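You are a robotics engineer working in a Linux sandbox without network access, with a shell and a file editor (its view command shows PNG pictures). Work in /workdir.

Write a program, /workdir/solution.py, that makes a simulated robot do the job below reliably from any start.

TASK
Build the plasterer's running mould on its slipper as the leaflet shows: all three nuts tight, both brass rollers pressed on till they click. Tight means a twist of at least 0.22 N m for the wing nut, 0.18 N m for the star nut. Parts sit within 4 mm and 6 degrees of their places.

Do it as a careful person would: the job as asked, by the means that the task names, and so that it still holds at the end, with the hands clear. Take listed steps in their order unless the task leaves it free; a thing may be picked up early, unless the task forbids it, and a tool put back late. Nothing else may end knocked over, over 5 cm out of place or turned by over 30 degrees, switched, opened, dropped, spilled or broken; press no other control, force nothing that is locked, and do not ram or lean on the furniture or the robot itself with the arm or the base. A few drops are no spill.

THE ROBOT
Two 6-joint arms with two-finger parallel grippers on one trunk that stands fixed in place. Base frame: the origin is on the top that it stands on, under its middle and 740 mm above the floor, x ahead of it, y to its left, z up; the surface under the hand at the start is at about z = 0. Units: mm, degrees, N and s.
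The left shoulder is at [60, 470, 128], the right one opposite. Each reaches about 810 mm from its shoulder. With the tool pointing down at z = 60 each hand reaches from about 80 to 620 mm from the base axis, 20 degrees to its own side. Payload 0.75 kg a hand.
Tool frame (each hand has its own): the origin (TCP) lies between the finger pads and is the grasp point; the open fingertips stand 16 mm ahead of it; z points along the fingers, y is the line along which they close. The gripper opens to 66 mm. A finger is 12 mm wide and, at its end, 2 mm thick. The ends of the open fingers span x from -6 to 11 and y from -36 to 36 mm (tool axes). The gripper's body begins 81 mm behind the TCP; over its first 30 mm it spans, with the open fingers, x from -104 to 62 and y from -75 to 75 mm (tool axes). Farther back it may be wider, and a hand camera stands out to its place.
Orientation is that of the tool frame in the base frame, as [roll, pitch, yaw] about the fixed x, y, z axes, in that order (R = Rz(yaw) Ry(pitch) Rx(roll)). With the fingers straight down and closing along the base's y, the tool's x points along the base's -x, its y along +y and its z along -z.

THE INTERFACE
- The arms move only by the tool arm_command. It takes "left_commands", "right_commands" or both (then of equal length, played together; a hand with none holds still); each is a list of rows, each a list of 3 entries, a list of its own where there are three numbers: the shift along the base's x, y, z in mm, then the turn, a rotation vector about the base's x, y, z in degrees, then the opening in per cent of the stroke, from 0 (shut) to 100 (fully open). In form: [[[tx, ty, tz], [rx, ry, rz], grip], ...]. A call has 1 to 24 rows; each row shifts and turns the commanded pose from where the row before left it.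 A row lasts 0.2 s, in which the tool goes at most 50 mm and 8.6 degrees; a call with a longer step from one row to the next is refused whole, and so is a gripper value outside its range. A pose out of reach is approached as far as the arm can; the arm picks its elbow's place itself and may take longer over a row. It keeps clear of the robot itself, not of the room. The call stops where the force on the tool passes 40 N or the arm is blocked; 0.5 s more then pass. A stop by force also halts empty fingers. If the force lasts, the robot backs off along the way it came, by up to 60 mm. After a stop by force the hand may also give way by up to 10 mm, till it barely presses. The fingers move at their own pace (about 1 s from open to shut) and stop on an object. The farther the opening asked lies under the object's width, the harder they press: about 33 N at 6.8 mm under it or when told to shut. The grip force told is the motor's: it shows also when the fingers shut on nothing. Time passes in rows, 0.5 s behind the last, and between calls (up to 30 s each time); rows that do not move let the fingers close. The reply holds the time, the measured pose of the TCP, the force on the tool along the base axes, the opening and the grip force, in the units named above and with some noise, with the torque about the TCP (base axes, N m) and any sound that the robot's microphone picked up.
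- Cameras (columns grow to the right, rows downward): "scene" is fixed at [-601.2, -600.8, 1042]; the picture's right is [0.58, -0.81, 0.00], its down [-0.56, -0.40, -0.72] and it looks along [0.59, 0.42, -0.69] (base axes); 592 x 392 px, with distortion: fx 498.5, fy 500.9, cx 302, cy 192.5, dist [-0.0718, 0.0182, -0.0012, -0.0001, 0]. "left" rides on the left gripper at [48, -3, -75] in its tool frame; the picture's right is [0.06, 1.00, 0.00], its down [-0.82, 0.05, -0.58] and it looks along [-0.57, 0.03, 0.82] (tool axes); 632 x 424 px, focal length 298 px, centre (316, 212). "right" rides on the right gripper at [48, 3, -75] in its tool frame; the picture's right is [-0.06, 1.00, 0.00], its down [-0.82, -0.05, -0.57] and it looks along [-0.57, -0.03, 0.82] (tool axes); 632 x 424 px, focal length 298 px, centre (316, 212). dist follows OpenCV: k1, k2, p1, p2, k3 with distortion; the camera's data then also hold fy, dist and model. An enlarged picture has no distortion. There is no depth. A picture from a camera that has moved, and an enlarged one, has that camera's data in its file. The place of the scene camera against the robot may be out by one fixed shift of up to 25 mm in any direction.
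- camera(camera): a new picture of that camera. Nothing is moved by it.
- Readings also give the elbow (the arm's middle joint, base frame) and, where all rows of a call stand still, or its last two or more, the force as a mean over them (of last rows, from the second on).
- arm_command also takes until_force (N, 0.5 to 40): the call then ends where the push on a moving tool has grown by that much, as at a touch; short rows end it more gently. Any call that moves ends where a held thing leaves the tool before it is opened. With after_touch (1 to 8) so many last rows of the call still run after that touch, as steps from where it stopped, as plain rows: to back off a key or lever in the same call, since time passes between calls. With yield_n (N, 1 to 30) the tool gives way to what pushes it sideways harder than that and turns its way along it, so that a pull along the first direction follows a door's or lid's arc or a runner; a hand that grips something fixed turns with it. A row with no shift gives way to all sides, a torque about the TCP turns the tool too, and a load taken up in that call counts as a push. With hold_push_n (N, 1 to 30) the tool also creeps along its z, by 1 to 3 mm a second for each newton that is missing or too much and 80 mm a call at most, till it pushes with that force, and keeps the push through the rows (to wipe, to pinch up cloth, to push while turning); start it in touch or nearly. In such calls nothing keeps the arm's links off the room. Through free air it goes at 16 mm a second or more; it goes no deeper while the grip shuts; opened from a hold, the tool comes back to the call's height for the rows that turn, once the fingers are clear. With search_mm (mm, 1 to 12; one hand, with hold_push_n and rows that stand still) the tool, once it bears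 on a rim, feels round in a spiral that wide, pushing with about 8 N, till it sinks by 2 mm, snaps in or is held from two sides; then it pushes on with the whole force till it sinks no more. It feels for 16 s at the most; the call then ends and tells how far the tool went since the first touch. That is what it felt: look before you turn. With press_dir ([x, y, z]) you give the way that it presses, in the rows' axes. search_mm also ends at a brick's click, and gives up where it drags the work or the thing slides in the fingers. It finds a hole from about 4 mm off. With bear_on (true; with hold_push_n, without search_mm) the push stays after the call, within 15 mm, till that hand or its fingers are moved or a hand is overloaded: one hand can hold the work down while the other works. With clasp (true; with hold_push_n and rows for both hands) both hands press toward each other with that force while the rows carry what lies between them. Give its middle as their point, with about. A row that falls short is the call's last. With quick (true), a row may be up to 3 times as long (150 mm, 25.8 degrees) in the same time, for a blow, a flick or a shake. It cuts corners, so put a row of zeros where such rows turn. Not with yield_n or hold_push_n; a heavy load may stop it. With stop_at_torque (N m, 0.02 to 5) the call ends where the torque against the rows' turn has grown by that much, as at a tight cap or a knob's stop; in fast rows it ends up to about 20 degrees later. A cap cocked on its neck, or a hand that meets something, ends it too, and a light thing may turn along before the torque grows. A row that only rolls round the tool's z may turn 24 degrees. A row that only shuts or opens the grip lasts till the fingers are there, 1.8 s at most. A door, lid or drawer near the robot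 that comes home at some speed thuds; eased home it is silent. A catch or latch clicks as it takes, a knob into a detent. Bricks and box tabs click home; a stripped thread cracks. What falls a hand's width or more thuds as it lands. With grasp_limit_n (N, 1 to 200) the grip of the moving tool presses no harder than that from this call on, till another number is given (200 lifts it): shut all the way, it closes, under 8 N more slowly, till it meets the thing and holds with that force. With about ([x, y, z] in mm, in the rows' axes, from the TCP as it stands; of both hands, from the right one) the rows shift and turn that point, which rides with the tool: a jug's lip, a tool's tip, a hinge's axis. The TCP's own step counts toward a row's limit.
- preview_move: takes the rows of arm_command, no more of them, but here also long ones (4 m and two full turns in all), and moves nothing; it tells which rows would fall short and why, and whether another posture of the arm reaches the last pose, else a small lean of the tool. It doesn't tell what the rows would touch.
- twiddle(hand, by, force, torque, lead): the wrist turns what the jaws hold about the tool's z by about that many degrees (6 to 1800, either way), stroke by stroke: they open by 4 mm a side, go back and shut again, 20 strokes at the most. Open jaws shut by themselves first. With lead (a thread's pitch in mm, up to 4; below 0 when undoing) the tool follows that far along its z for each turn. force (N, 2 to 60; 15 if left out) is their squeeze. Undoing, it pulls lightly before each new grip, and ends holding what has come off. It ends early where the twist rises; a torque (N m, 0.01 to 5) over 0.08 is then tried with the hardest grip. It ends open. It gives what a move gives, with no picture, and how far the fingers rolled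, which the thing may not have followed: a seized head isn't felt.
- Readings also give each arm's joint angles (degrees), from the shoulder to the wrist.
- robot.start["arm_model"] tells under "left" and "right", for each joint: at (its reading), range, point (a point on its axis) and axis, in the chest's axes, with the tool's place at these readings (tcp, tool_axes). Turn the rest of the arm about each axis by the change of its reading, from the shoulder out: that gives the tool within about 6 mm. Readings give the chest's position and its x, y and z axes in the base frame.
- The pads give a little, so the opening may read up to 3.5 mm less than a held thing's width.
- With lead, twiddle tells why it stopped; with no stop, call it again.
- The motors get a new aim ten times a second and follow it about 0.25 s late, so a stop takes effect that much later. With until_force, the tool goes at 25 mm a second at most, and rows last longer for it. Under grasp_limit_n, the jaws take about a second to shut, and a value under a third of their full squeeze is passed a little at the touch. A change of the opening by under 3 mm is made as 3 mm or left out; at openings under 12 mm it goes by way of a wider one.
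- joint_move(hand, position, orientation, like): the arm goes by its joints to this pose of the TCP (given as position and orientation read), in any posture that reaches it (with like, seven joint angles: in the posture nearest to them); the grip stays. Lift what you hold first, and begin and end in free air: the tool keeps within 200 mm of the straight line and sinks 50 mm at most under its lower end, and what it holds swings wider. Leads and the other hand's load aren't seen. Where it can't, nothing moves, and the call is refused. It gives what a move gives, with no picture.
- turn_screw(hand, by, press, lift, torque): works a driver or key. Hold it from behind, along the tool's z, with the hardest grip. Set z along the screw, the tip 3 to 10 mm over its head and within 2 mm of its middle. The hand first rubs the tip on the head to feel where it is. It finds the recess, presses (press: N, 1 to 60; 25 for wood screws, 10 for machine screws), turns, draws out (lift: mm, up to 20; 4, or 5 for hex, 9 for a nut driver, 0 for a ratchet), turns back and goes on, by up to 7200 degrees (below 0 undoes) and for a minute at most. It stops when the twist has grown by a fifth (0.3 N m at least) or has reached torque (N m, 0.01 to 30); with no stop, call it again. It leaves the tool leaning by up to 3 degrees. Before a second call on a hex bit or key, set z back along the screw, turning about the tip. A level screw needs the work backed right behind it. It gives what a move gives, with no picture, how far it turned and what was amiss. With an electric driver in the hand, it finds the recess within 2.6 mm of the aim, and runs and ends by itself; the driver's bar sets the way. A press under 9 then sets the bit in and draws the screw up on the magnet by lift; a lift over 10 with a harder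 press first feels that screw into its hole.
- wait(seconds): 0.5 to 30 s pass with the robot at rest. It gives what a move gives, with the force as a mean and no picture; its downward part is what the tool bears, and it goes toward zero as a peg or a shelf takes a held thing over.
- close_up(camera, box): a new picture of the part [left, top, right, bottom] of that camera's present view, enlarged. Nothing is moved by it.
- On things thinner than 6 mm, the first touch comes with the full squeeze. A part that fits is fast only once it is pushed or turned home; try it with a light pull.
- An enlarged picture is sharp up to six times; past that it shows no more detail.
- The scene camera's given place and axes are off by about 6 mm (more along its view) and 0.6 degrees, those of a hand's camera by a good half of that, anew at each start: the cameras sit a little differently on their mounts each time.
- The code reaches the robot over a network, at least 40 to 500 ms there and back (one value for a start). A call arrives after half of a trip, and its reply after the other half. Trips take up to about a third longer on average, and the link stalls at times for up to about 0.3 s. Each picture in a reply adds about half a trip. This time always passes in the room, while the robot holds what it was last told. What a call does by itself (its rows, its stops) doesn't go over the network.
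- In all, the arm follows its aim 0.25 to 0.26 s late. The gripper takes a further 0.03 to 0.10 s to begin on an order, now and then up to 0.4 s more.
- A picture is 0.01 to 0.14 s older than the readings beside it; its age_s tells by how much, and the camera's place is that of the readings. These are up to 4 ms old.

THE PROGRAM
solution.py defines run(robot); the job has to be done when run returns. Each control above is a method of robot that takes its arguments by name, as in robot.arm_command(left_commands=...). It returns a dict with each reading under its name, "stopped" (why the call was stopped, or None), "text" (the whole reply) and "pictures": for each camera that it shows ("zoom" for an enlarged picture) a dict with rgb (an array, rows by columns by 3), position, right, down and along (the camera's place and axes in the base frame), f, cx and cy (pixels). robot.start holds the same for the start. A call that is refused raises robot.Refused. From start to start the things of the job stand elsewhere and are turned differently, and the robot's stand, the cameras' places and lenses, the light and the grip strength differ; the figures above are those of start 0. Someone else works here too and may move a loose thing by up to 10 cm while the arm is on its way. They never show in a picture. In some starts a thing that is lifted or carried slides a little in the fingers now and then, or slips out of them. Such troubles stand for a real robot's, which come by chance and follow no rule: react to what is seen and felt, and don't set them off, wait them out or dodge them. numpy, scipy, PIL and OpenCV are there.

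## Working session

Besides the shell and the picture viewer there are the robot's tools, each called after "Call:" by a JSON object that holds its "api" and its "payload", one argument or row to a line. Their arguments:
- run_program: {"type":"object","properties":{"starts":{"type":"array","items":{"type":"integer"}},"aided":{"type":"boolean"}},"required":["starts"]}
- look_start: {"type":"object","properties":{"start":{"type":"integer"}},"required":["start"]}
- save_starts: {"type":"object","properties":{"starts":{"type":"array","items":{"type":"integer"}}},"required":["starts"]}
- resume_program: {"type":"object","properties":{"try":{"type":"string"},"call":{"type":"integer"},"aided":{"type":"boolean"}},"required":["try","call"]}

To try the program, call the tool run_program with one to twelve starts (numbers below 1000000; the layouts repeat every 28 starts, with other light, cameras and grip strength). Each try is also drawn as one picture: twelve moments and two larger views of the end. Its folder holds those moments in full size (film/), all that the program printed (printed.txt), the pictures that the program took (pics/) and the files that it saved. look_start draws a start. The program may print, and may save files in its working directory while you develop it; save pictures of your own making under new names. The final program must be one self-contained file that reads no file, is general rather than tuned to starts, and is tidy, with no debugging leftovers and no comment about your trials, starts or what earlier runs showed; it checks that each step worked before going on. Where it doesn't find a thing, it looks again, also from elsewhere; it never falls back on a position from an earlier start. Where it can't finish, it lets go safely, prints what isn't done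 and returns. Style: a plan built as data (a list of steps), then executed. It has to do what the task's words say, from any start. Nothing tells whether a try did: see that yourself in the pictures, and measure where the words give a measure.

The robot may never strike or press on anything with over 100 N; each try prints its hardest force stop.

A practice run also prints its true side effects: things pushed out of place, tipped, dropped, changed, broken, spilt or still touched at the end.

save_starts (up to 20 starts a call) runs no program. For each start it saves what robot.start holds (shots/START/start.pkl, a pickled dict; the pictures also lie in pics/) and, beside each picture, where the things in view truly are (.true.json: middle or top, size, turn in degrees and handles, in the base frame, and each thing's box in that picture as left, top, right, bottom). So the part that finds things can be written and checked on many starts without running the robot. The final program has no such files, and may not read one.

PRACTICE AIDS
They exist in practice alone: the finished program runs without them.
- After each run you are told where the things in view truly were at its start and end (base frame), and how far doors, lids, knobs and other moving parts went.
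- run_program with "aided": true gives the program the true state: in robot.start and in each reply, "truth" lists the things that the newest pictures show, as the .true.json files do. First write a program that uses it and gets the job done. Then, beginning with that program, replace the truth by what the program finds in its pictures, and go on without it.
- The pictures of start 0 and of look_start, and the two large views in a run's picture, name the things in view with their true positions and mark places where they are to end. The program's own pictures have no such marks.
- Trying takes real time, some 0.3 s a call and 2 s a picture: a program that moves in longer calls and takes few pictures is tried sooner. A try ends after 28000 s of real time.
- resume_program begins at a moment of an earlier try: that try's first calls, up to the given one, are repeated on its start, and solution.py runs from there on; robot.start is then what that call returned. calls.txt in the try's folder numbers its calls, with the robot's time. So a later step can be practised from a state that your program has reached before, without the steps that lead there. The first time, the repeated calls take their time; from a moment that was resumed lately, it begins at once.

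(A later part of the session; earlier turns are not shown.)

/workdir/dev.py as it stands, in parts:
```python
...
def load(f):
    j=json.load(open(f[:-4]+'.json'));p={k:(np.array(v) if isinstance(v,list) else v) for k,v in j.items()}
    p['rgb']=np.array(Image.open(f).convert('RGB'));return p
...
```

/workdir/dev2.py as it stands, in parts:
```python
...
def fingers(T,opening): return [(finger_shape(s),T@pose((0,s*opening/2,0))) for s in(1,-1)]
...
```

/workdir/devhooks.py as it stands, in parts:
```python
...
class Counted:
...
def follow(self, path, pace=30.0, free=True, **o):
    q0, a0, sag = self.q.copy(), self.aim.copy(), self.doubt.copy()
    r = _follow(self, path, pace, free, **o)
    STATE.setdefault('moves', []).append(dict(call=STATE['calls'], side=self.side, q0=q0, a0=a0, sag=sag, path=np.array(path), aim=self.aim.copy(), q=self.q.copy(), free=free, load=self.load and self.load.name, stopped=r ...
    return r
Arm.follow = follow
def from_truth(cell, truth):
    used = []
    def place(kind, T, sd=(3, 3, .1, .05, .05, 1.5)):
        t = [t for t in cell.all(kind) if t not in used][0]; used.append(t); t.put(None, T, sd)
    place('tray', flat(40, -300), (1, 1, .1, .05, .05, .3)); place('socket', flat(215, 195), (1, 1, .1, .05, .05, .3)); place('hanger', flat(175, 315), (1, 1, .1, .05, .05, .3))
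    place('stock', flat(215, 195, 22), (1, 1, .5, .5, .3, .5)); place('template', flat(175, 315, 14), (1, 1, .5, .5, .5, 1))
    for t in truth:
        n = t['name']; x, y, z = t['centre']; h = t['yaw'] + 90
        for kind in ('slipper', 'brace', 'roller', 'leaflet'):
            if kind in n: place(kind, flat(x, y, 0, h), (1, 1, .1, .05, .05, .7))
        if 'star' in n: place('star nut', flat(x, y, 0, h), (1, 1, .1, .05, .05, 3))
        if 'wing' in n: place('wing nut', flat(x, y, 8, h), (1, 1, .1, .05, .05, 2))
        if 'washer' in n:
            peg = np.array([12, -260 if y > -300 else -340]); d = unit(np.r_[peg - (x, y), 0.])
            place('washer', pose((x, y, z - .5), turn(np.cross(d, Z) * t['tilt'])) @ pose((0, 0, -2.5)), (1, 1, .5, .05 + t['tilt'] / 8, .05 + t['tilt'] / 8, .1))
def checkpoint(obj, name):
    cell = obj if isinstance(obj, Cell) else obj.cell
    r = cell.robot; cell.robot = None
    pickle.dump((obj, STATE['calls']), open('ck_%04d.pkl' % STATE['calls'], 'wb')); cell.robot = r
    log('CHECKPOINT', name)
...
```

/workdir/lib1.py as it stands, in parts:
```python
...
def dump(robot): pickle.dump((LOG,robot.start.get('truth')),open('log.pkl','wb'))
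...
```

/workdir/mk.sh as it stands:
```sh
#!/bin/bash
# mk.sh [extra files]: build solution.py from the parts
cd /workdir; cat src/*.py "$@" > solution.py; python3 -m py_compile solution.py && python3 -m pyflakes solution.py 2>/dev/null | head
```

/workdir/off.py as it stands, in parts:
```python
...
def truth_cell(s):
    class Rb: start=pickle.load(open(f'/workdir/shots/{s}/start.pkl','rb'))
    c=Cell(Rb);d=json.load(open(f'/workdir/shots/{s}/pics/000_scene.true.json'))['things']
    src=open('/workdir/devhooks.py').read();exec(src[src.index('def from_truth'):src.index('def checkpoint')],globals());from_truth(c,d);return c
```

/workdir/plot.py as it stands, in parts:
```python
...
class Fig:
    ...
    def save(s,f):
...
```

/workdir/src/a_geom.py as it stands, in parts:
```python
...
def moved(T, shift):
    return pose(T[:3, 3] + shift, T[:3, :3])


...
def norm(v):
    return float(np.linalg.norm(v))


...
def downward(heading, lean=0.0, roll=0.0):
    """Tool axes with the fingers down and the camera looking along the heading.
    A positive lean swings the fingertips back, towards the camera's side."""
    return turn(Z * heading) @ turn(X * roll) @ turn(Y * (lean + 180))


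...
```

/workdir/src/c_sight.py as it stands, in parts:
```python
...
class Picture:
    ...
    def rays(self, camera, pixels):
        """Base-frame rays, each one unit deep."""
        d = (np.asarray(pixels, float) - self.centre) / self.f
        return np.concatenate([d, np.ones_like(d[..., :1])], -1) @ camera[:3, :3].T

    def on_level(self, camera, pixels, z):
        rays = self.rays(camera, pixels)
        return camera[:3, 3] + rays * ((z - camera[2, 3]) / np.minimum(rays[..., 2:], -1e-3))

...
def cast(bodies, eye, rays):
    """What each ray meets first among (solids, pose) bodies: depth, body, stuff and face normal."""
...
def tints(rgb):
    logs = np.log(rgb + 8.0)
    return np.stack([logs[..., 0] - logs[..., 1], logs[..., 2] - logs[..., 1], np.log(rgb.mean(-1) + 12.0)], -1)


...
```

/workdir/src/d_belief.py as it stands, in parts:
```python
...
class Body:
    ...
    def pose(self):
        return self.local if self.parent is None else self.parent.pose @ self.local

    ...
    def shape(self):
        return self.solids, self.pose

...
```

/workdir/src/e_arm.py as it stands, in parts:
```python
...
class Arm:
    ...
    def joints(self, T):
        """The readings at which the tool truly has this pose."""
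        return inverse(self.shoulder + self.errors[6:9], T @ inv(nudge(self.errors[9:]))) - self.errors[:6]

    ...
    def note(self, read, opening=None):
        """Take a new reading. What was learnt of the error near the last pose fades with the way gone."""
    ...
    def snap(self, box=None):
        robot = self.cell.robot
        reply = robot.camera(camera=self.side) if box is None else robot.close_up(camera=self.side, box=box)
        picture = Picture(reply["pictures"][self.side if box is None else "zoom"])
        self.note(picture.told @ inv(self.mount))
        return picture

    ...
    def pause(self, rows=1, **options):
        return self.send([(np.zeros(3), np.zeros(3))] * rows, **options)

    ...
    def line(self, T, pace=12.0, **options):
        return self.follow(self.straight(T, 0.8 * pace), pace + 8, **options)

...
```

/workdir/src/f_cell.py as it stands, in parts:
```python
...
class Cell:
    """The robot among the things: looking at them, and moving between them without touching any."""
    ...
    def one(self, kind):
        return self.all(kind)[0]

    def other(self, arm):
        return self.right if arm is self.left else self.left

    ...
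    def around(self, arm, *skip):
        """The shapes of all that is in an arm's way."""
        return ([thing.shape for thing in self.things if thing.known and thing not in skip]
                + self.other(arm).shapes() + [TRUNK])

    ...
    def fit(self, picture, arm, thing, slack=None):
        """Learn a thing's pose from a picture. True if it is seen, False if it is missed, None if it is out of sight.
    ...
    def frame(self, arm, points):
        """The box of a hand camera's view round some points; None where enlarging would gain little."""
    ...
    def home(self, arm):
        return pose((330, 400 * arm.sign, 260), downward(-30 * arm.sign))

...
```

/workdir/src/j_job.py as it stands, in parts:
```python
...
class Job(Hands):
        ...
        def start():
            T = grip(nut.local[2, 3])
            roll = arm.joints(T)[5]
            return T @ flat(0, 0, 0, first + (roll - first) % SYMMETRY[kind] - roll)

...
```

```bash
cd /workdir
cat > exp4.py <<'P'
VIEWS=[(260,280,310,180,-5),(270,200,310,-110,0),(250,300,310,-35,-10),(180,250,300,-150,-5)]
def run(robot):
    robot=Counted(robot);c=Cell(robot);out=[]
    for A in c.arms:
        A.line(moved(A.pose,Z*60),25)
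        for k,(x,y,z,h,l) in enumerate(VIEWS):
            A.follow([A.joints(pose((x,y*A.sign,z),downward(h*A.sign,l)))]);A.pause(2)
            p=A.snap();out.append(dict(side=A.side,k=k,pic=p,read=A.read,other=c.other(A).read,mount=A.camera.local))
            if k in(0,3):
                p=A.snap(c.frame(A,np.array([[-30,-210,0],[110,-390,0],[-30,-390,0],[110,-210,0]] if A.sign<0 else [[-40,100,0],[160,100,0],[-40,340,0],[160,340,0]])))
                out.append(dict(side=A.side,k=k+10,pic=p,read=A.read,other=c.other(A).read,mount=A.camera.local))
        A.follow([A.joints(moved(c.home(A),Z*50))])
    for o in out: o['pic'].smooth=None
    pickle.dump((out,{k:v for k,v in robot.start.items()}),open('survey.pkl','wb'))
P
./mk.sh devhooks.py exp4.py
```

```text
(no output)
```

Call:
{"api": "run_program", "payload": {
  "starts": [28,31,32,33,34,35,36,38,39,40,41,57],
  "aided": true
}}

```text
start 28: the program ran to its end; ended at 48 s after 32 calls; force stops 0; side effects: none; picture: runs/029_start28/film.png
truly, at the start (base frame, mm): mould slipper middle [146.0, 2.0, 27.0], turned -83.0 degrees; mould stock middle [215.0, 195.0, 83.0], turned -90.0 degrees; zinc template middle [161.0, 314.0, 89.0], turned -90.0 degrees; mould brace middle [152.0, -267.0, 48.0], turned -66.0 degrees; thick washer middle [15.0, -275.0, 16.0], turned -93.0 degrees; mould brace middle [380.0, -300.0, 48.0], turned -133.0 degrees; thick washer middle [12.0, -340.0, 21.0], turned -90.0 degrees; wing nut middle [68.0, -249.0, 20.0], turned -59.0 degrees; guide roller middle [69.0, 199.0, 9.0], turned -110.0 degrees; wing nut middle [77.0, -338.0, 20.0], turned -109.0 degrees; guide roller middle [32.0, 148.0, 9.0], turned -111.0 degrees; star nut middle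 [31.0, 327.0, 15.0], turned -90.0 degrees; leaflet middle [418.0, 27.0, 133.0], turned -98.0 degrees
truly, at the end (base frame, mm): mould slipper middle [146.0, 2.0, 27.0], turned -83.0 degrees; mould stock middle [215.0, 195.0, 83.0], turned -90.0 degrees; zinc template middle [161.0, 314.0, 89.0], turned -90.0 degrees; mould brace middle [152.0, -267.0, 48.0], turned -66.0 degrees; thick washer middle [15.0, -275.0, 16.0], turned -93.0 degrees; mould brace middle [380.0, -300.0, 48.0], turned -133.0 degrees; thick washer middle [12.0, -340.0, 21.0], turned -90.0 degrees; wing nut middle [68.0, -249.0, 20.0], turned -59.0 degrees; guide roller middle [69.0, 199.0, 9.0], turned -110.0 degrees; wing nut middle [77.0, -338.0, 20.0], turned -109.0 degrees; guide roller middle [32.0, 148.0, 9.0], turned -111.0 degrees; star nut middle [31.0, 327.0, 15.0], turned -90.0 degrees; masking tape roll middle [510.0, 450.0, 18.0], turned -90.0 degrees; leaflet middle [418.0, 27.0, 133.0], turned -98.0 degrees

start 31: the program ran to its end; ended at 63 s after 32 calls; force stops 0; side effects: none; picture: runs/029_start31/film.png
truly, at the start (base frame, mm): mould slipper middle [159.0, 7.0, 27.0], turned -101.0 degrees; mould stock middle [215.0, 195.0, 83.0], turned -90.0 degrees; zinc template middle [161.0, 314.0, 89.0], turned -90.0 degrees; mould brace middle [172.0, -272.0, 48.0], turned -102.0 degrees; thick washer middle [26.0, -300.0, 11.0], turned -86.0 degrees; mould brace middle [289.0, -260.0, 48.0], turned -92.0 degrees; thick washer middle [28.0, -340.0, 16.0], turned -88.0 degrees; wing nut middle [68.0, -263.0, 20.0], turned -79.0 degrees; guide roller middle [173.0, 240.0, 9.0], turned -51.0 degrees; wing nut middle [65.0, -340.0, 20.0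], turned -94.0 degrees; guide roller middle [120.0, 224.0, 9.0], turned -103.0 degrees; star nut middle [37.0, 264.0, 15.0], turned -55.0 degrees; masking tape roll middle [510.0, 450.0, 18.0], turned -90.0 degrees; leaflet middle [478.0, -107.0, 133.0], turned -98.0 degrees
truly, at the end (base frame, mm): mould slipper middle [159.0, 7.0, 27.0], turned -101.0 degrees; mould stock middle [215.0, 195.0, 83.0], turned -90.0 degrees; zinc template middle [161.0, 314.0, 89.0], turned -90.0 degrees; mould brace middle [172.0, -272.0, 48.0], turned -102.0 degrees; thick washer middle [26.0, -300.0, 11.0], turned -86.0 degrees; mould brace middle [289.0, -260.0, 48.0], turned -92.0 degrees; thick washer middle [28.0, -340.0, 16.0], turned -88.0 degrees; wing nut middle [68.0, -263.0, 20.0], turned -79.0 degrees; guide roller middle [173.0, 240.0, 9.0], turned -51.0 degrees; wing nut middle [65.0, -340.0, 20.0], turned -94.0 degrees; guide roller middle [120.0, 224.0, 9.0], turned -103.0 degrees; star nut middle [37.0, 264.0, 15.0], turned -55.0 degrees; masking tape roll middle [510.0, 450.0, 18.0], turned -90.0 degrees; leaflet middle [478.0, -107.0, 133.0], turned -98.0 degrees

start 32: the program ran to its end; ended at 49 s after 32 calls; force stops 0; side effects: none; picture: runs/029_start32/film.png
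truly, at the start (base frame, mm): mould slipper middle [169.0, -57.0, 27.0], turned -104.0 degrees; mould stock middle [215.0, 195.0, 83.0], turned -90.0 degrees; zinc template middle [161.0, 314.0, 89.0], turned -90.0 degrees; mould brace middle [187.0, -315.0, 48.0], turned -87.0 degrees; thick washer middle [27.0, -289.0, 11.0], turned -93.0 degrees; mould brace middle [296.0, -346.0, 48.0], turned -89.0 degrees; thick washer middle [27.0, -341.0, 16.0], turned -82.0 degrees; wing nut middle [70.0, -267.0, 20.0], turned -77.0 degrees; guide roller middle [115.0, 202.0, 9.0], turned -93.0 degrees; wing nut middle [83.0, -328.0, 20.0], turned -101.0 degrees; guide roller middle [53.0, 220.0, 9.0], turned -83.0 degrees; star nut middle [167.0, 393.0, 15.0], turned -101.0 degrees; masking tape roll middle [510.0, 450.0, 18.0], turned -90.0 degrees; leaflet middle [486.0, -107.0, 133.0], turned -93.0 degrees
truly, at the end (base frame, mm): mould slipper middle [169.0, -57.0, 27.0], turned -104.0 degrees; mould stock middle [215.0, 195.0, 83.0], turned -90.0 degrees; zinc template middle [161.0, 314.0, 89.0], turned -90.0 degrees; mould brace middle [187.0, -315.0, 48.0], turned -87.0 degrees; thick washer middle [27.0, -289.0, 11.0], turned -93.0 degrees; mould brace middle [296.0, -346.0, 48.0], turned -89.0 degrees; thick washer middle [27.0, -341.0, 16.0], turned -82.0 degrees; wing nut middle [70.0, -267.0, 20.0], turned -77.0 degrees; guide roller middle [115.0, 202.0, 9.0], turned -93.0 degrees; wing nut middle [83.0, -328.0, 20.0], turned -101.0 degrees; guide roller middle [53.0, 220.0, 9.0], turned -83.0 degrees; star nut middle [167.0, 393.0, 15.0], turned -101.0 degrees; masking tape roll middle [510.0, 450.0, 18.0], turned -90.0 degrees; leaflet middle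 [486.0, -107.0, 133.0], turned -93.0 degrees

start 33: the program ran to its end; ended at 53 s after 32 calls; force stops 0; side effects: none; picture: runs/029_start33/film.png
truly, at the start (base frame, mm): mould slipper middle [216.0, -58.0, 27.0], turned -96.0 degrees; mould stock middle [215.0, 195.0, 83.0], turned -90.0 degrees; zinc template middle [161.0, 314.0, 89.0], turned -90.0 degrees; mould brace middle [133.0, -307.0, 48.0], turned -80.0 degrees; thick washer middle [12.0, -260.0, 21.0], turned -90.0 degrees; mould brace middle [201.0, -327.0, 48.0], turned -106.0 degrees; thick washer middle [15.0, -323.0, 16.0], turned -111.0 degrees; wing nut middle [80.0, -250.0, 20.0], turned -75.0 degrees; guide roller middle [101.0, 123.0, 9.0], turned -91.0 degrees; wing nut middle [61.0, -337.0, 20.0], turned -114.0 degrees; guide roller middle [99.0, 267.0, 9.0], turned -109.0 degrees; star nut middle [12.0, 298.0, 15.0], turned -115.0 degrees; masking tape roll middle [510.0, 450.0, 18.0], turned -90.0 degrees; leaflet middle [480.0, -161.0, 133.0], turned -95.0 degrees
truly, at the end (base frame, mm): mould slipper middle [216.0, -58.0, 27.0], turned -96.0 degrees; mould stock middle [215.0, 195.0, 83.0], turned -90.0 degrees; zinc template middle [161.0, 314.0, 89.0], turned -90.0 degrees; mould brace middle [133.0, -307.0, 48.0], turned -80.0 degrees; thick washer middle [12.0, -260.0, 21.0], turned -90.0 degrees; mould brace middle [201.0, -327.0, 48.0], turned -106.0 degrees; thick washer middle [15.0, -323.0, 16.0], turned -111.0 degrees; wing nut middle [80.0, -250.0, 20.0], turned -75.0 degrees; guide roller middle [101.0, 123.0, 9.0], turned -91.0 degrees; wing nut middle [61.0, -337.0, 20.0], turned -114.0 degrees; guide roller middle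 [99.0, 267.0, 9.0], turned -109.0 degrees; star nut middle [12.0, 298.0, 15.0], turned -115.0 degrees; masking tape roll middle [510.0, 450.0, 18.0], turned -90.0 degrees; leaflet middle [480.0, -161.0, 133.0], turned -95.0 degrees

start 34: the program ran to its end; ended at 57 s after 32 calls; force stops 0; side effects: none; picture: runs/029_start34/film.png
truly, at the start (base frame, mm): mould slipper middle [197.0, 2.0, 27.0], turned -79.0 degrees; mould stock middle [215.0, 195.0, 83.0], turned -90.0 degrees; zinc template middle [161.0, 314.0, 89.0], turned -90.0 degrees; mould brace middle [150.0, -311.0, 48.0], turned -72.0 degrees; thick washer middle [12.0, -260.0, 21.0], turned -90.0 degrees; mould brace middle [314.0, -196.0, 48.0], turned -91.0 degrees; thick washer middle [12.0, -340.0, 21.0], turned -90.0 degrees; wing nut middle [82.0, -248.0, 20.0], turned -68.0 degrees; guide roller middle [22.0, 157.0, 9.0], turned -105.0 degrees; wing nut middle [58.0, -325.0, 20.0], turned -118.0 degrees; guide roller middle [76.0, 144.0, 9.0], turned -103.0 degrees; star nut middle [68.0, 345.0, 15.0], turned -108.0 degrees; masking tape roll middle [510.0, 450.0, 18.0], turned -90.0 degrees
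truly, at the end (base frame, mm): mould slipper middle [197.0, 2.0, 27.0], turned -79.0 degrees; mould stock middle [215.0, 195.0, 83.0], turned -90.0 degrees; zinc template middle [161.0, 314.0, 89.0], turned -90.0 degrees; mould brace middle [150.0, -311.0, 48.0], turned -72.0 degrees; thick washer middle [12.0, -260.0, 21.0], turned -90.0 degrees; mould brace middle [314.0, -196.0, 48.0], turned -91.0 degrees; thick washer middle [12.0, -340.0, 21.0], turned -90.0 degrees; wing nut middle [82.0, -248.0, 20.0], turned -68.0 degrees; guide roller middle [22.0, 157.0, 9.0], turned -105.0 degrees; wing nut middle [58.0, -325.0, 20.0], turned -118.0 degrees; guide roller middle [76.0, 144.0, 9.0], turned -103.0 degrees; star nut middle [68.0, 345.0, 15.0], turned -108.0 degrees; masking tape roll middle [510.0, 450.0, 18.0], turned -90.0 degrees

start 35: the program ran to its end; ended at 54 s after 32 calls; force stops 0; side effects: none; picture: runs/029_start35/film.png
truly, at the start (base frame, mm): mould slipper middle [156.0, -38.0, 27.0], turned -85.0 degrees; mould stock middle [215.0, 195.0, 83.0], turned -90.0 degrees; zinc template middle [161.0, 314.0, 89.0], turned -90.0 degrees; mould brace middle [150.0, -349.0, 48.0], turned -53.0 degrees; thick washer middle [13.0, -279.0, 11.0], turned -90.0 degrees; mould brace middle [242.0, -349.0, 48.0], turned -101.0 degrees; thick washer middle [12.0, -340.0, 21.0], turned -90.0 degrees; wing nut middle [59.0, -261.0, 20.0], turned -63.0 degrees; guide roller middle [121.0, 199.0, 9.0], turned -72.0 degrees; wing nut middle [72.0, -341.0, 20.0], turned -101.0 degrees; guide roller middle [-13.0, 189.0, 9.0], turned -90.0 degrees; star nut middle [41.0, 281.0, 15.0], turned -71.0 degrees; masking tape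 roll middle [510.0, 450.0, 18.0], turned -90.0 degrees; leaflet middle [449.0, -72.0, 133.0], turned -105.0 degrees
truly, at the end (base frame, mm): mould slipper middle [156.0, -38.0, 27.0], turned -85.0 degrees; mould stock middle [215.0, 195.0, 83.0], turned -90.0 degrees; zinc template middle [161.0, 314.0, 89.0], turned -90.0 degrees; mould brace middle [150.0, -349.0, 48.0], turned -53.0 degrees; thick washer middle [13.0, -279.0, 11.0], turned -90.0 degrees; mould brace middle [242.0, -349.0, 48.0], turned -101.0 degrees; thick washer middle [12.0, -340.0, 21.0], turned -90.0 degrees; wing nut middle [59.0, -261.0, 20.0], turned -63.0 degrees; guide roller middle [121.0, 199.0, 9.0], turned -72.0 degrees; wing nut middle [72.0, -341.0, 20.0], turned -101.0 degrees; guide roller middle [-13.0, 189.0, 9.0], turned -90.0 degrees; star nut middle [41.0, 281.0, 15.0], turned -71.0 degrees; masking tape roll middle [510.0, 450.0, 18.0], turned -90.0 degrees; leaflet middle [449.0, -72.0, 133.0], turned -105.0 degrees

start 36: the program ran to its end; ended at 48 s after 32 calls; force stops 0; side effects: none; picture: runs/029_start36/film.png
truly, at the start (base frame, mm): mould slipper middle [198.0, -28.0, 27.0], turned -81.0 degrees; mould stock middle [215.0, 195.0, 83.0], turned -90.0 degrees; zinc template middle [161.0, 314.0, 89.0], turned -90.0 degrees; mould brace middle [144.0, -257.0, 48.0], turned -64.0 degrees; thick washer middle [12.0, -260.0, 21.0], turned -90.0 degrees; mould brace middle [309.0, -280.0, 48.0], turned -101.0 degrees; thick washer middle [29.0, -323.0, 11.0], turned -92.0 degrees; wing nut middle [59.0, -254.0, 20.0], turned -76.0 degrees; guide roller middle [-18.0, 130.0, 9.0], turned -59.0 degrees; wing nut middle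 [75.0, -326.0, 20.0], turned -115.0 degrees; guide roller middle [142.0, 264.0, 9.0], turned -90.0 degrees; star nut middle [-37.0, 208.0, 15.0], turned -92.0 degrees; masking tape roll middle [510.0, 450.0, 18.0], turned -90.0 degrees
truly, at the end (base frame, mm): mould slipper middle [198.0, -28.0, 27.0], turned -81.0 degrees; mould stock middle [215.0, 195.0, 83.0], turned -90.0 degrees; zinc template middle [161.0, 314.0, 89.0], turned -90.0 degrees; mould brace middle [144.0, -257.0, 48.0], turned -64.0 degrees; thick washer middle [12.0, -260.0, 21.0], turned -90.0 degrees; mould brace middle [309.0, -280.0, 48.0], turned -101.0 degrees; thick washer middle [29.0, -323.0, 11.0], turned -92.0 degrees; wing nut middle [59.0, -254.0, 20.0], turned -76.0 degrees; guide roller middle [-18.0, 130.0, 9.0], turned -59.0 degrees; wing nut middle [75.0, -326.0, 20.0], turned -115.0 degrees; guide roller middle [142.0, 264.0, 9.0], turned -90.0 degrees; star nut middle [-37.0, 208.0, 15.0], turned -92.0 degrees; masking tape roll middle [510.0, 450.0, 18.0], turned -90.0 degrees

start 38: the program ran to its end; ended at 52 s after 32 calls; force stops 0; side effects: none; picture: runs/029_start38/film.png
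truly, at the start (base frame, mm): mould slipper middle [216.0, -32.0, 27.0], turned -75.0 degrees; mould stock middle [215.0, 195.0, 83.0], turned -90.0 degrees; zinc template middle [161.0, 314.0, 89.0], turned -90.0 degrees; mould brace middle [164.0, -344.0, 48.0], turned -78.0 degrees; thick washer middle [12.0, -260.0, 21.0], turned -90.0 degrees; mould brace middle [241.0, -318.0, 48.0], turned -90.0 degrees; thick washer middle [12.0, -318.0, 11.0], turned -88.0 degrees; wing nut middle [53.0, -270.0, 20.0], turned -66.0 degrees; guide roller middle [113.0, 199.0, 9.0], turned -75.0 degrees; wing nut middle [76.0, -333.0, 20.0], turned -102.0 degrees; star nut middle [113.0, 250.0, 15.0], turned -78.0 degrees; masking tape roll middle [510.0, 450.0, 18.0], turned -90.0 degrees; leaflet middle [458.0, -107.0, 133.0], turned -101.0 degrees
truly, at the end (base frame, mm): mould slipper middle [216.0, -32.0, 27.0], turned -75.0 degrees; mould stock middle [215.0, 195.0, 83.0], turned -90.0 degrees; zinc template middle [161.0, 314.0, 89.0], turned -90.0 degrees; mould brace middle [164.0, -344.0, 48.0], turned -78.0 degrees; thick washer middle [12.0, -260.0, 21.0], turned -90.0 degrees; mould brace middle [241.0, -318.0, 48.0], turned -90.0 degrees; thick washer middle [12.0, -318.0, 11.0], turned -88.0 degrees; wing nut middle [53.0, -270.0, 20.0], turned -66.0 degrees; guide roller middle [113.0, 199.0, 9.0], turned -75.0 degrees; wing nut middle [76.0, -333.0, 20.0], turned -102.0 degrees; star nut middle [113.0, 250.0, 15.0], turned -78.0 degrees; masking tape roll middle [510.0, 450.0, 18.0], turned -90.0 degrees; leaflet middle [458.0, -107.0, 133.0], turned -101.0 degrees

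start 39: the program ran to its end; ended at 48 s after 32 calls; force stops 0; side effects: none; picture: runs/029_start39/film.png
truly, at the start (base frame, mm): mould slipper middle [198.0, 6.0, 27.0], turned -100.0 degrees; mould stock middle [215.0, 195.0, 83.0], turned -90.0 degrees; zinc template middle [161.0, 314.0, 89.0], turned -90.0 degrees; mould brace middle [155.0, -284.0, 48.0], turned -102.0 degrees; thick washer middle [13.0, -275.0, 16.0], turned -87.0 degrees; mould brace middle [275.0, -241.0, 48.0], turned -108.0 degrees; thick washer middle [27.0, -326.0, 11.0], turned -84.0 degrees; wing nut middle [77.0, -247.0, 20.0], turned -70.0 degrees; guide roller middle [75.0, 92.0, 9.0], turned -67.0 degrees; wing nut middle [64.0, -331.0, 20.0], turned -97.0 degrees; guide roller middle [87.0, 237.0, 9.0], turned -100.0 degrees; star nut middle [27.0, 252.0, 15.0], turned -119.0 degrees; leaflet middle [430.0, 39.0, 133.0], turned -93.0 degrees
truly, at the end (base frame, mm): mould slipper middle [198.0, 6.0, 27.0], turned -100.0 degrees; mould stock middle [215.0, 195.0, 83.0], turned -90.0 degrees; zinc template middle [161.0, 314.0, 89.0], turned -90.0 degrees; mould brace middle [155.0, -284.0, 48.0], turned -102.0 degrees; thick washer middle [13.0, -275.0, 16.0], turned -87.0 degrees; mould brace middle [275.0, -241.0, 48.0], turned -108.0 degrees; thick washer middle [27.0, -326.0, 11.0], turned -84.0 degrees; wing nut middle [77.0, -247.0, 20.0], turned -70.0 degrees; guide roller middle [75.0, 92.0, 9.0], turned -67.0 degrees; wing nut middle [64.0, -331.0, 20.0], turned -97.0 degrees; guide roller middle [87.0, 237.0, 9.0], turned -100.0 degrees; star nut middle [27.0, 252.0, 15.0], turned -119.0 degrees; masking tape roll middle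 [510.0, 450.0, 18.0], turned -90.0 degrees; leaflet middle [430.0, 39.0, 133.0], turned -93.0 degrees

start 40: the program ran to its end; ended at 52 s after 32 calls; force stops 0; side effects: none; picture: runs/029_start40/film.png
truly, at the start (base frame, mm): mould slipper middle [199.0, -59.0, 27.0], turned -81.0 degrees; mould stock middle [215.0, 195.0, 83.0], turned -90.0 degrees; zinc template middle [161.0, 314.0, 89.0], turned -90.0 degrees; mould brace middle [186.0, -294.0, 48.0], turned -76.0 degrees; thick washer middle [29.0, -281.0, 11.0], turned -97.0 degrees; mould brace middle [317.0, -322.0, 48.0], turned -104.0 degrees; thick washer middle [12.0, -340.0, 21.0], turned -90.0 degrees; wing nut middle [75.0, -263.0, 20.0], turned -61.0 degrees; guide roller middle [115.0, 124.0, 9.0], turned -76.0 degrees; wing nut middle [62.0, -334.0, 20.0], turned -96.0 degrees; guide roller middle [12.0, 208.0, 9.0], turned -69.0 degrees; star nut middle [51.0, 312.0, 15.0], turned -105.0 degrees; masking tape roll middle [510.0, 450.0, 18.0], turned -90.0 degrees
truly, at the end (base frame, mm): mould slipper middle [199.0, -59.0, 27.0], turned -81.0 degrees; mould stock middle [215.0, 195.0, 83.0], turned -90.0 degrees; zinc template middle [161.0, 314.0, 89.0], turned -90.0 degrees; mould brace middle [186.0, -294.0, 48.0], turned -76.0 degrees; thick washer middle [29.0, -281.0, 11.0], turned -97.0 degrees; mould brace middle [317.0, -322.0, 48.0], turned -104.0 degrees; thick washer middle [12.0, -340.0, 21.0], turned -90.0 degrees; wing nut middle [75.0, -263.0, 20.0], turned -61.0 degrees; guide roller middle [115.0, 124.0, 9.0], turned -76.0 degrees; wing nut middle [62.0, -334.0, 20.0], turned -96.0 degrees; guide roller middle [12.0, 208.0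, 9.0], turned -69.0 degrees; star nut middle [51.0, 312.0, 15.0], turned -105.0 degrees; masking tape roll middle [510.0, 450.0, 18.0], turned -90.0 degrees

start 41: the program ran to its end; ended at 61 s after 32 calls; force stops 0; side effects: none; picture: runs/029_start41/film.png
truly, at the start (base frame, mm): mould slipper middle [184.0, -43.0, 27.0], turned -92.0 degrees; mould stock middle [215.0, 195.0, 83.0], turned -90.0 degrees; zinc template middle [161.0, 314.0, 89.0], turned -90.0 degrees; mould brace middle [134.0, -330.0, 48.0], turned -84.0 degrees; thick washer middle [12.0, -260.0, 21.0], turned -90.0 degrees; mould brace middle [343.0, -318.0, 48.0], turned -79.0 degrees; thick washer middle [8.0, -305.0, 11.0], turned -95.0 degrees; wing nut middle [51.0, -260.0, 20.0], turned -89.0 degrees; guide roller middle [7.0, 129.0, 9.0], turned -119.0 degrees; wing nut middle [66.0, -346.0, 20.0], turned -116.0 degrees; guide roller middle [-14.0, 219.0, 9.0], turned -110.0 degrees; star nut middle [76.0, 209.0, 15.0], turned -124.0 degrees; leaflet middle [457.0, 5.0, 133.0], turned -80.0 degrees
truly, at the end (base frame, mm): mould slipper middle [184.0, -43.0, 27.0], turned -92.0 degrees; mould stock middle [215.0, 195.0, 83.0], turned -90.0 degrees; zinc template middle [161.0, 314.0, 89.0], turned -90.0 degrees; mould brace middle [134.0, -330.0, 48.0], turned -84.0 degrees; thick washer middle [12.0, -260.0, 21.0], turned -90.0 degrees; mould brace middle [343.0, -318.0, 48.0], turned -79.0 degrees; thick washer middle [8.0, -305.0, 11.0], turned -95.0 degrees; wing nut middle [51.0, -260.0, 20.0], turned -89.0 degrees; guide roller middle [7.0, 129.0, 9.0], turned -119.0 degrees; wing nut middle [66.0, -346.0, 20.0], turned -116.0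 degrees; guide roller middle [-14.0, 219.0, 9.0], turned -110.0 degrees; star nut middle [76.0, 209.0, 15.0], turned -124.0 degrees; masking tape roll middle [510.0, 450.0, 18.0], turned -90.0 degrees

start 57: the program ran to its end; ended at 48 s after 32 calls; force stops 0; side effects: none; picture: runs/029_start57/film.png
truly, at the start (base frame, mm): mould slipper middle [178.0, -1.0, 27.0], turned -110.0 degrees; mould stock middle [215.0, 195.0, 83.0], turned -90.0 degrees; zinc template middle [161.0, 314.0, 89.0], turned -90.0 degrees; mould brace middle [200.0, -229.0, 48.0], turned -96.0 degrees; thick washer middle [12.0, -260.0, 21.0], turned -90.0 degrees; mould brace middle [267.0, -263.0, 48.0], turned -102.0 degrees; thick washer middle [32.0, -313.0, 11.0], turned -97.0 degrees; wing nut middle [63.0, -256.0, 20.0], turned -81.0 degrees; guide roller middle [43.0, 166.0, 9.0], turned -100.0 degrees; wing nut middle [80.0, -323.0, 20.0], turned -96.0 degrees; guide roller middle [-36.0, 197.0, 9.0], turned -73.0 degrees; star nut middle [67.0, 316.0, 15.0], turned -119.0 degrees; leaflet middle [458.0, -152.0, 133.0], turned -78.0 degrees
truly, at the end (base frame, mm): mould slipper middle [178.0, -1.0, 27.0], turned -110.0 degrees; mould stock middle [215.0, 195.0, 83.0], turned -90.0 degrees; zinc template middle [161.0, 314.0, 89.0], turned -90.0 degrees; mould brace middle [200.0, -229.0, 48.0], turned -96.0 degrees; thick washer middle [12.0, -260.0, 21.0], turned -90.0 degrees; mould brace middle [267.0, -263.0, 48.0], turned -102.0 degrees; thick washer middle [32.0, -313.0, 11.0], turned -97.0 degrees; wing nut middle [63.0, -256.0, 20.0], turned -81.0 degrees; guide roller middle [43.0, 166.0, 9.0], turned -100.0 degrees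; wing nut middle [80.0, -323.0, 20.0], turned -96.0 degrees; guide roller middle [-36.0, 197.0, 9.0], turned -73.0 degrees; star nut middle [67.0, 316.0, 15.0], turned -119.0 degrees; masking tape roll middle [510.0, 450.0, 18.0], turned -90.0 degrees; leaflet middle [458.0, -152.0, 133.0], turned -78.0 degrees
```

```bash
cd /workdir; python3 - <<'P'
exec(open('off.py').read())
out,start=pickle.load(open('runs/029_start38/survey.pkl','rb'))
ims=[cv2.resize(o['pic'].rgb,(400,268),interpolation=cv2.INTER_AREA) for o in out]
Image.fromarray(np.vstack([np.hstack(ims[i:i+3]) for i in range(0,12,3)])).save('v/a.png')
P
```

```text
(no output)
```

View /workdir/v/a.png

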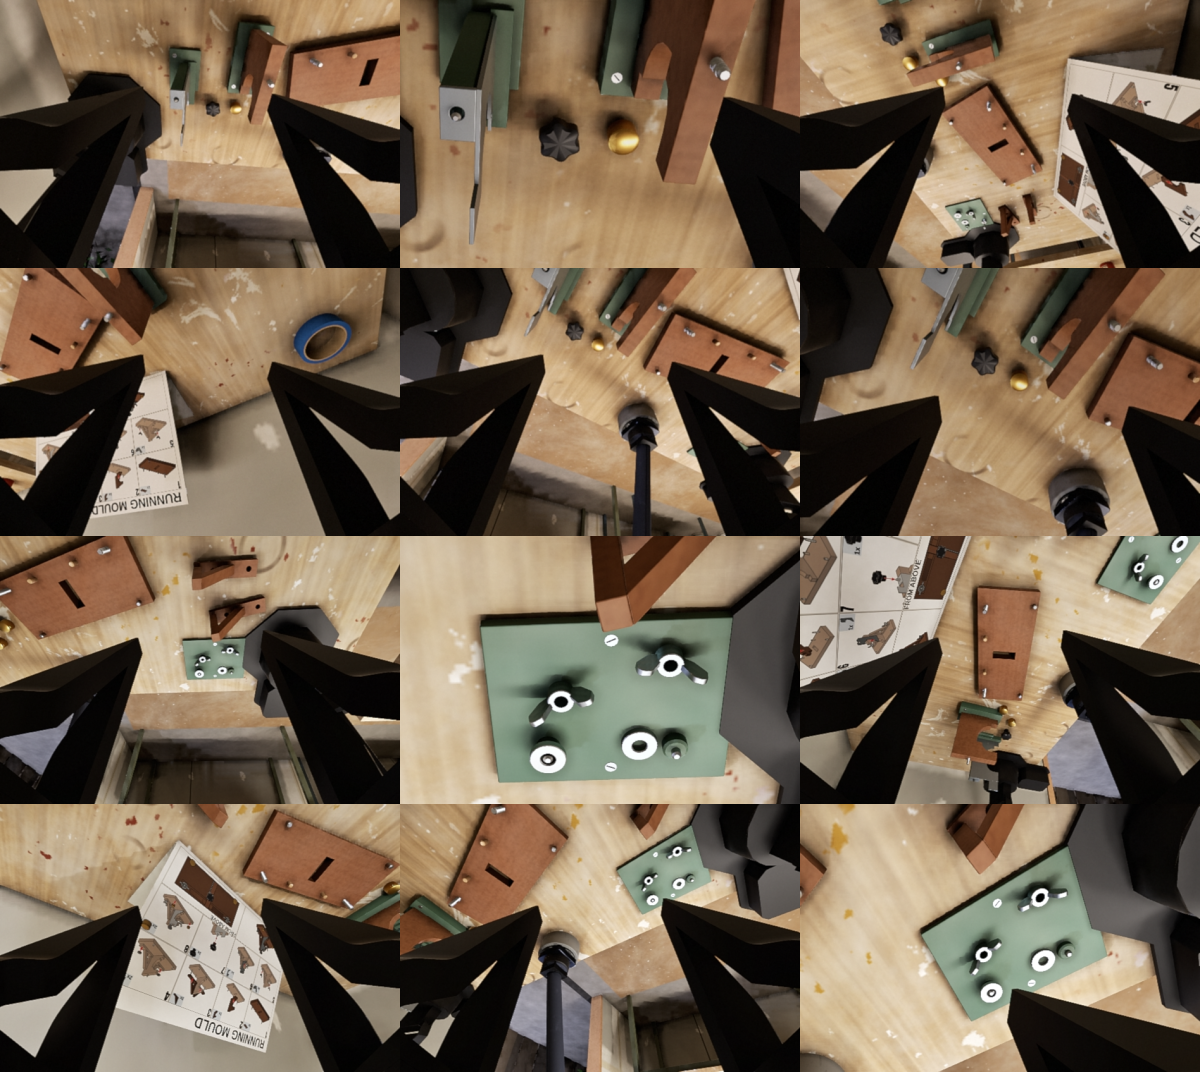

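```bash
cd /workdir && cat > sv.py <<'P'
exec(open('off.py').read())
STARTS=[28,31,32,33,34,35,36,38,39,40,41,57]
def truth_of(s):
    out=[]
    for f in ('scene','left','right'):
        for t in json.load(open(f'shots/{s%28}/pics/000_{f}.true.json'))['things']:
            if not any(u['name']==t['name'] and norm(np.subtract(u['centre'],t['centre']))<5 for u in out): out.append(t)
    if s%28==8: out.append(dict(name='thick washer',centre=[12,-260,21],yaw=-90,tilt=0))
    return out
src=open('/workdir/devhooks.py').read();exec(src[src.index('def from_truth'):src.index('def checkpoint')],globals())
def load_sv(s):
    out,start=pickle.load(open(f'runs/029_start{s}/survey.pkl','rb'))
    for o in out: o['pic'].smooth=cv2.GaussianBlur(o['pic'].rgb.astype(np.float32),(0,0),.6)
    class Rb: pass
    Rb.start=start
    return Cell(Rb),out
def enter(c,o):
    A=getattr(c,o['side']);A.note(o['read']);c.other(A).note(o['other']);return A
P
cat > t9.py <<'P'
exec(open('sv.py').read())
D=[]
for s in STARTS[int(sys.argv[1])::2]:
    c,out=load_sv(s);from_truth(c,truth_of(s));print(s,[t.name for t in c.things if not t.known])
    for o in out:
        A=enter(c,o);p=o['pic']
        ok=[c.fit(p,A,t) for t in c.things if t.known and t.name not in('leaflet','hanger','socket')]
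        px=np.stack(np.meshgrid(np.arange(2,632,3),np.arange(2,424,3)),-1);rays=p.rays(A.camera.pose,px.reshape(-1,2))
        names=[t.name for t in c.things if t.known]
        d,wh,st,_=cast(c.around(A)+[A.fingers.shape],A.camera.pose[:3,3],rays)
        g=p.on_level(A.camera.pose,px.reshape(-1,2),0);st[(wh<0)&((g[:,0]<-45)|(g[:,0]>(560 if c.one('leaflet').known else 290))|(abs(g[:,1])>520))]=99
        st=st.reshape(px.shape[:2]).astype(np.uint8);k=np.ones((3,3),np.uint8);st[cv2.erode(st,k)!=cv2.dilate(st,k)]=99
        D.append(dict(s=s,side=o['side'],k=o['k'],st=st,tint=tints(p.smooth[2::3,2::3]),cam=A.camera.pose,ok=ok,things=[(t.name,t.pose) for t in c.things if t.known]))
    print(s,[''.join('-' if v is None else 'x' if not v else 'o' for v in d['ok']) for d in D[-12:]],flush=True)
pickle.dump(D,open('col%s.pkl'%sys.argv[1],'wb'))
P
python3 t9.py 0 > o0.txt & python3 t9.py 1 > o1.txt; wait; cat o0.txt o1.txt | tr -d "',"
```

```text
28 []
28 [ooo------oooo ooo------ooo- ooooo--o-oooo oo----------- ooo------ooo- ooo------ooo- o--o---oo---o ---o-oooo---o oooo-o-o-oooo o---o-------- o--o---oo--oo o--o--ooo---o]
32 []
32 [ooo------ooo- ooo------ooo- ooooo-----ooo oo----------- ooo-------oo- ooo-------oo- o--o--ooo-ooo o----oooo---o oooo-o-o--ooo oo--o-------- o--o-oooo---o o--o-oooo---o]
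34 [leaflet]
34 [ooo------oo-o ooo------ooo- oo-oo-----ooo oo----------- ooo------oox- ooo------ooo- o--o----o--oo ---o-ooox---o oooooo-o--ooo o---o-------- oo-o--ooo---o o--o-oooo---o]
36 [leaflet]
36 [ooo------oooo ooo------ooo- oo-oo----o-xo oo-o--------- oooo-----ooo- ooo------ooo- o--o---oo---o ---o-oooo---o ooooooox-oooo oo--o-------- oo-o-o-oo---o o--o-oooo---o]
39 []
39 [ooo------o-o- ooo------ooo- ooooo----oxoo oo----------- ooo------oxx- ooo------ooo- o--oo--oo---o ---o-ooox---o oooooo-o-oooo o---o-------- o--oo-ooo-o-o o--o--ooo---o]
41 [leaflet]
41 [ooo------ooox ooo------ooo- oo-oo----oooo oo----------- ooo------ooo- ooo------ooo- o--o---oo---o ---o-ooxo---o oooo-ooo-oooo o---o-------- o--o---oo-o-o o--o-o-oo---o]
31 []
31 [ooo------ooo- ooo------ooo- oo-oo----oxoo oo----------- ooo------oox- ooo------oxo- o--o--oox---o -----oooo---o ooooo--x-o-oo oo--o-------- o--o-oooo---o o--o-oooo---o]
33 []
33 [ooo------o-o- -oo------ooo- ooooo--o-o-oo oo----------- ooo------ooo- ooo------ooo- o--oo---o-o-o ---o-oooo---o oooo-ooo-oooo o------------ oo-o--ooo---o o--o-oooo---o]
35 []
35 [ooo------oooo ooo------ooo- oo-oo----oooo oo----------- ooo------ooo- ooo------ooo- o--oo--o----o ---o-oooo---o oooo-ooo-oooo o---o-------- o--o-o-oo---o o--o-oooo---o]
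38 []
38 [ooo------oo-- ooo------oo-- oo-oo----oo-o oo----------- ooo------ox-- ooo------oo-- o--oo--oo--oo ---o-ooxo---o ooo--ooo-oooo oo--o------o- oo-o--ooo---o o--o-oooo---o]
40 []
40 [ooo------oooo ooo------ooo- oo-oo-----ooo oo-o--------- oooo-----ooo- ooo------ooo- o--o---oo-ooo ---o-ooox---o oooo-o-o--ooo oo--o-----o-- oo-o-o-oo---o o--o-ooox---o]
57 []
57 [ooo------oooo ooo------ooo- oo-oo-----ooo oo-o--------- ooooo----ooo- ooo------ooo- o--oo--oo---o -----oooo---o ooooooox-oooo o--oo-------- o--o--ooo---o o--o-oooo---o]
```

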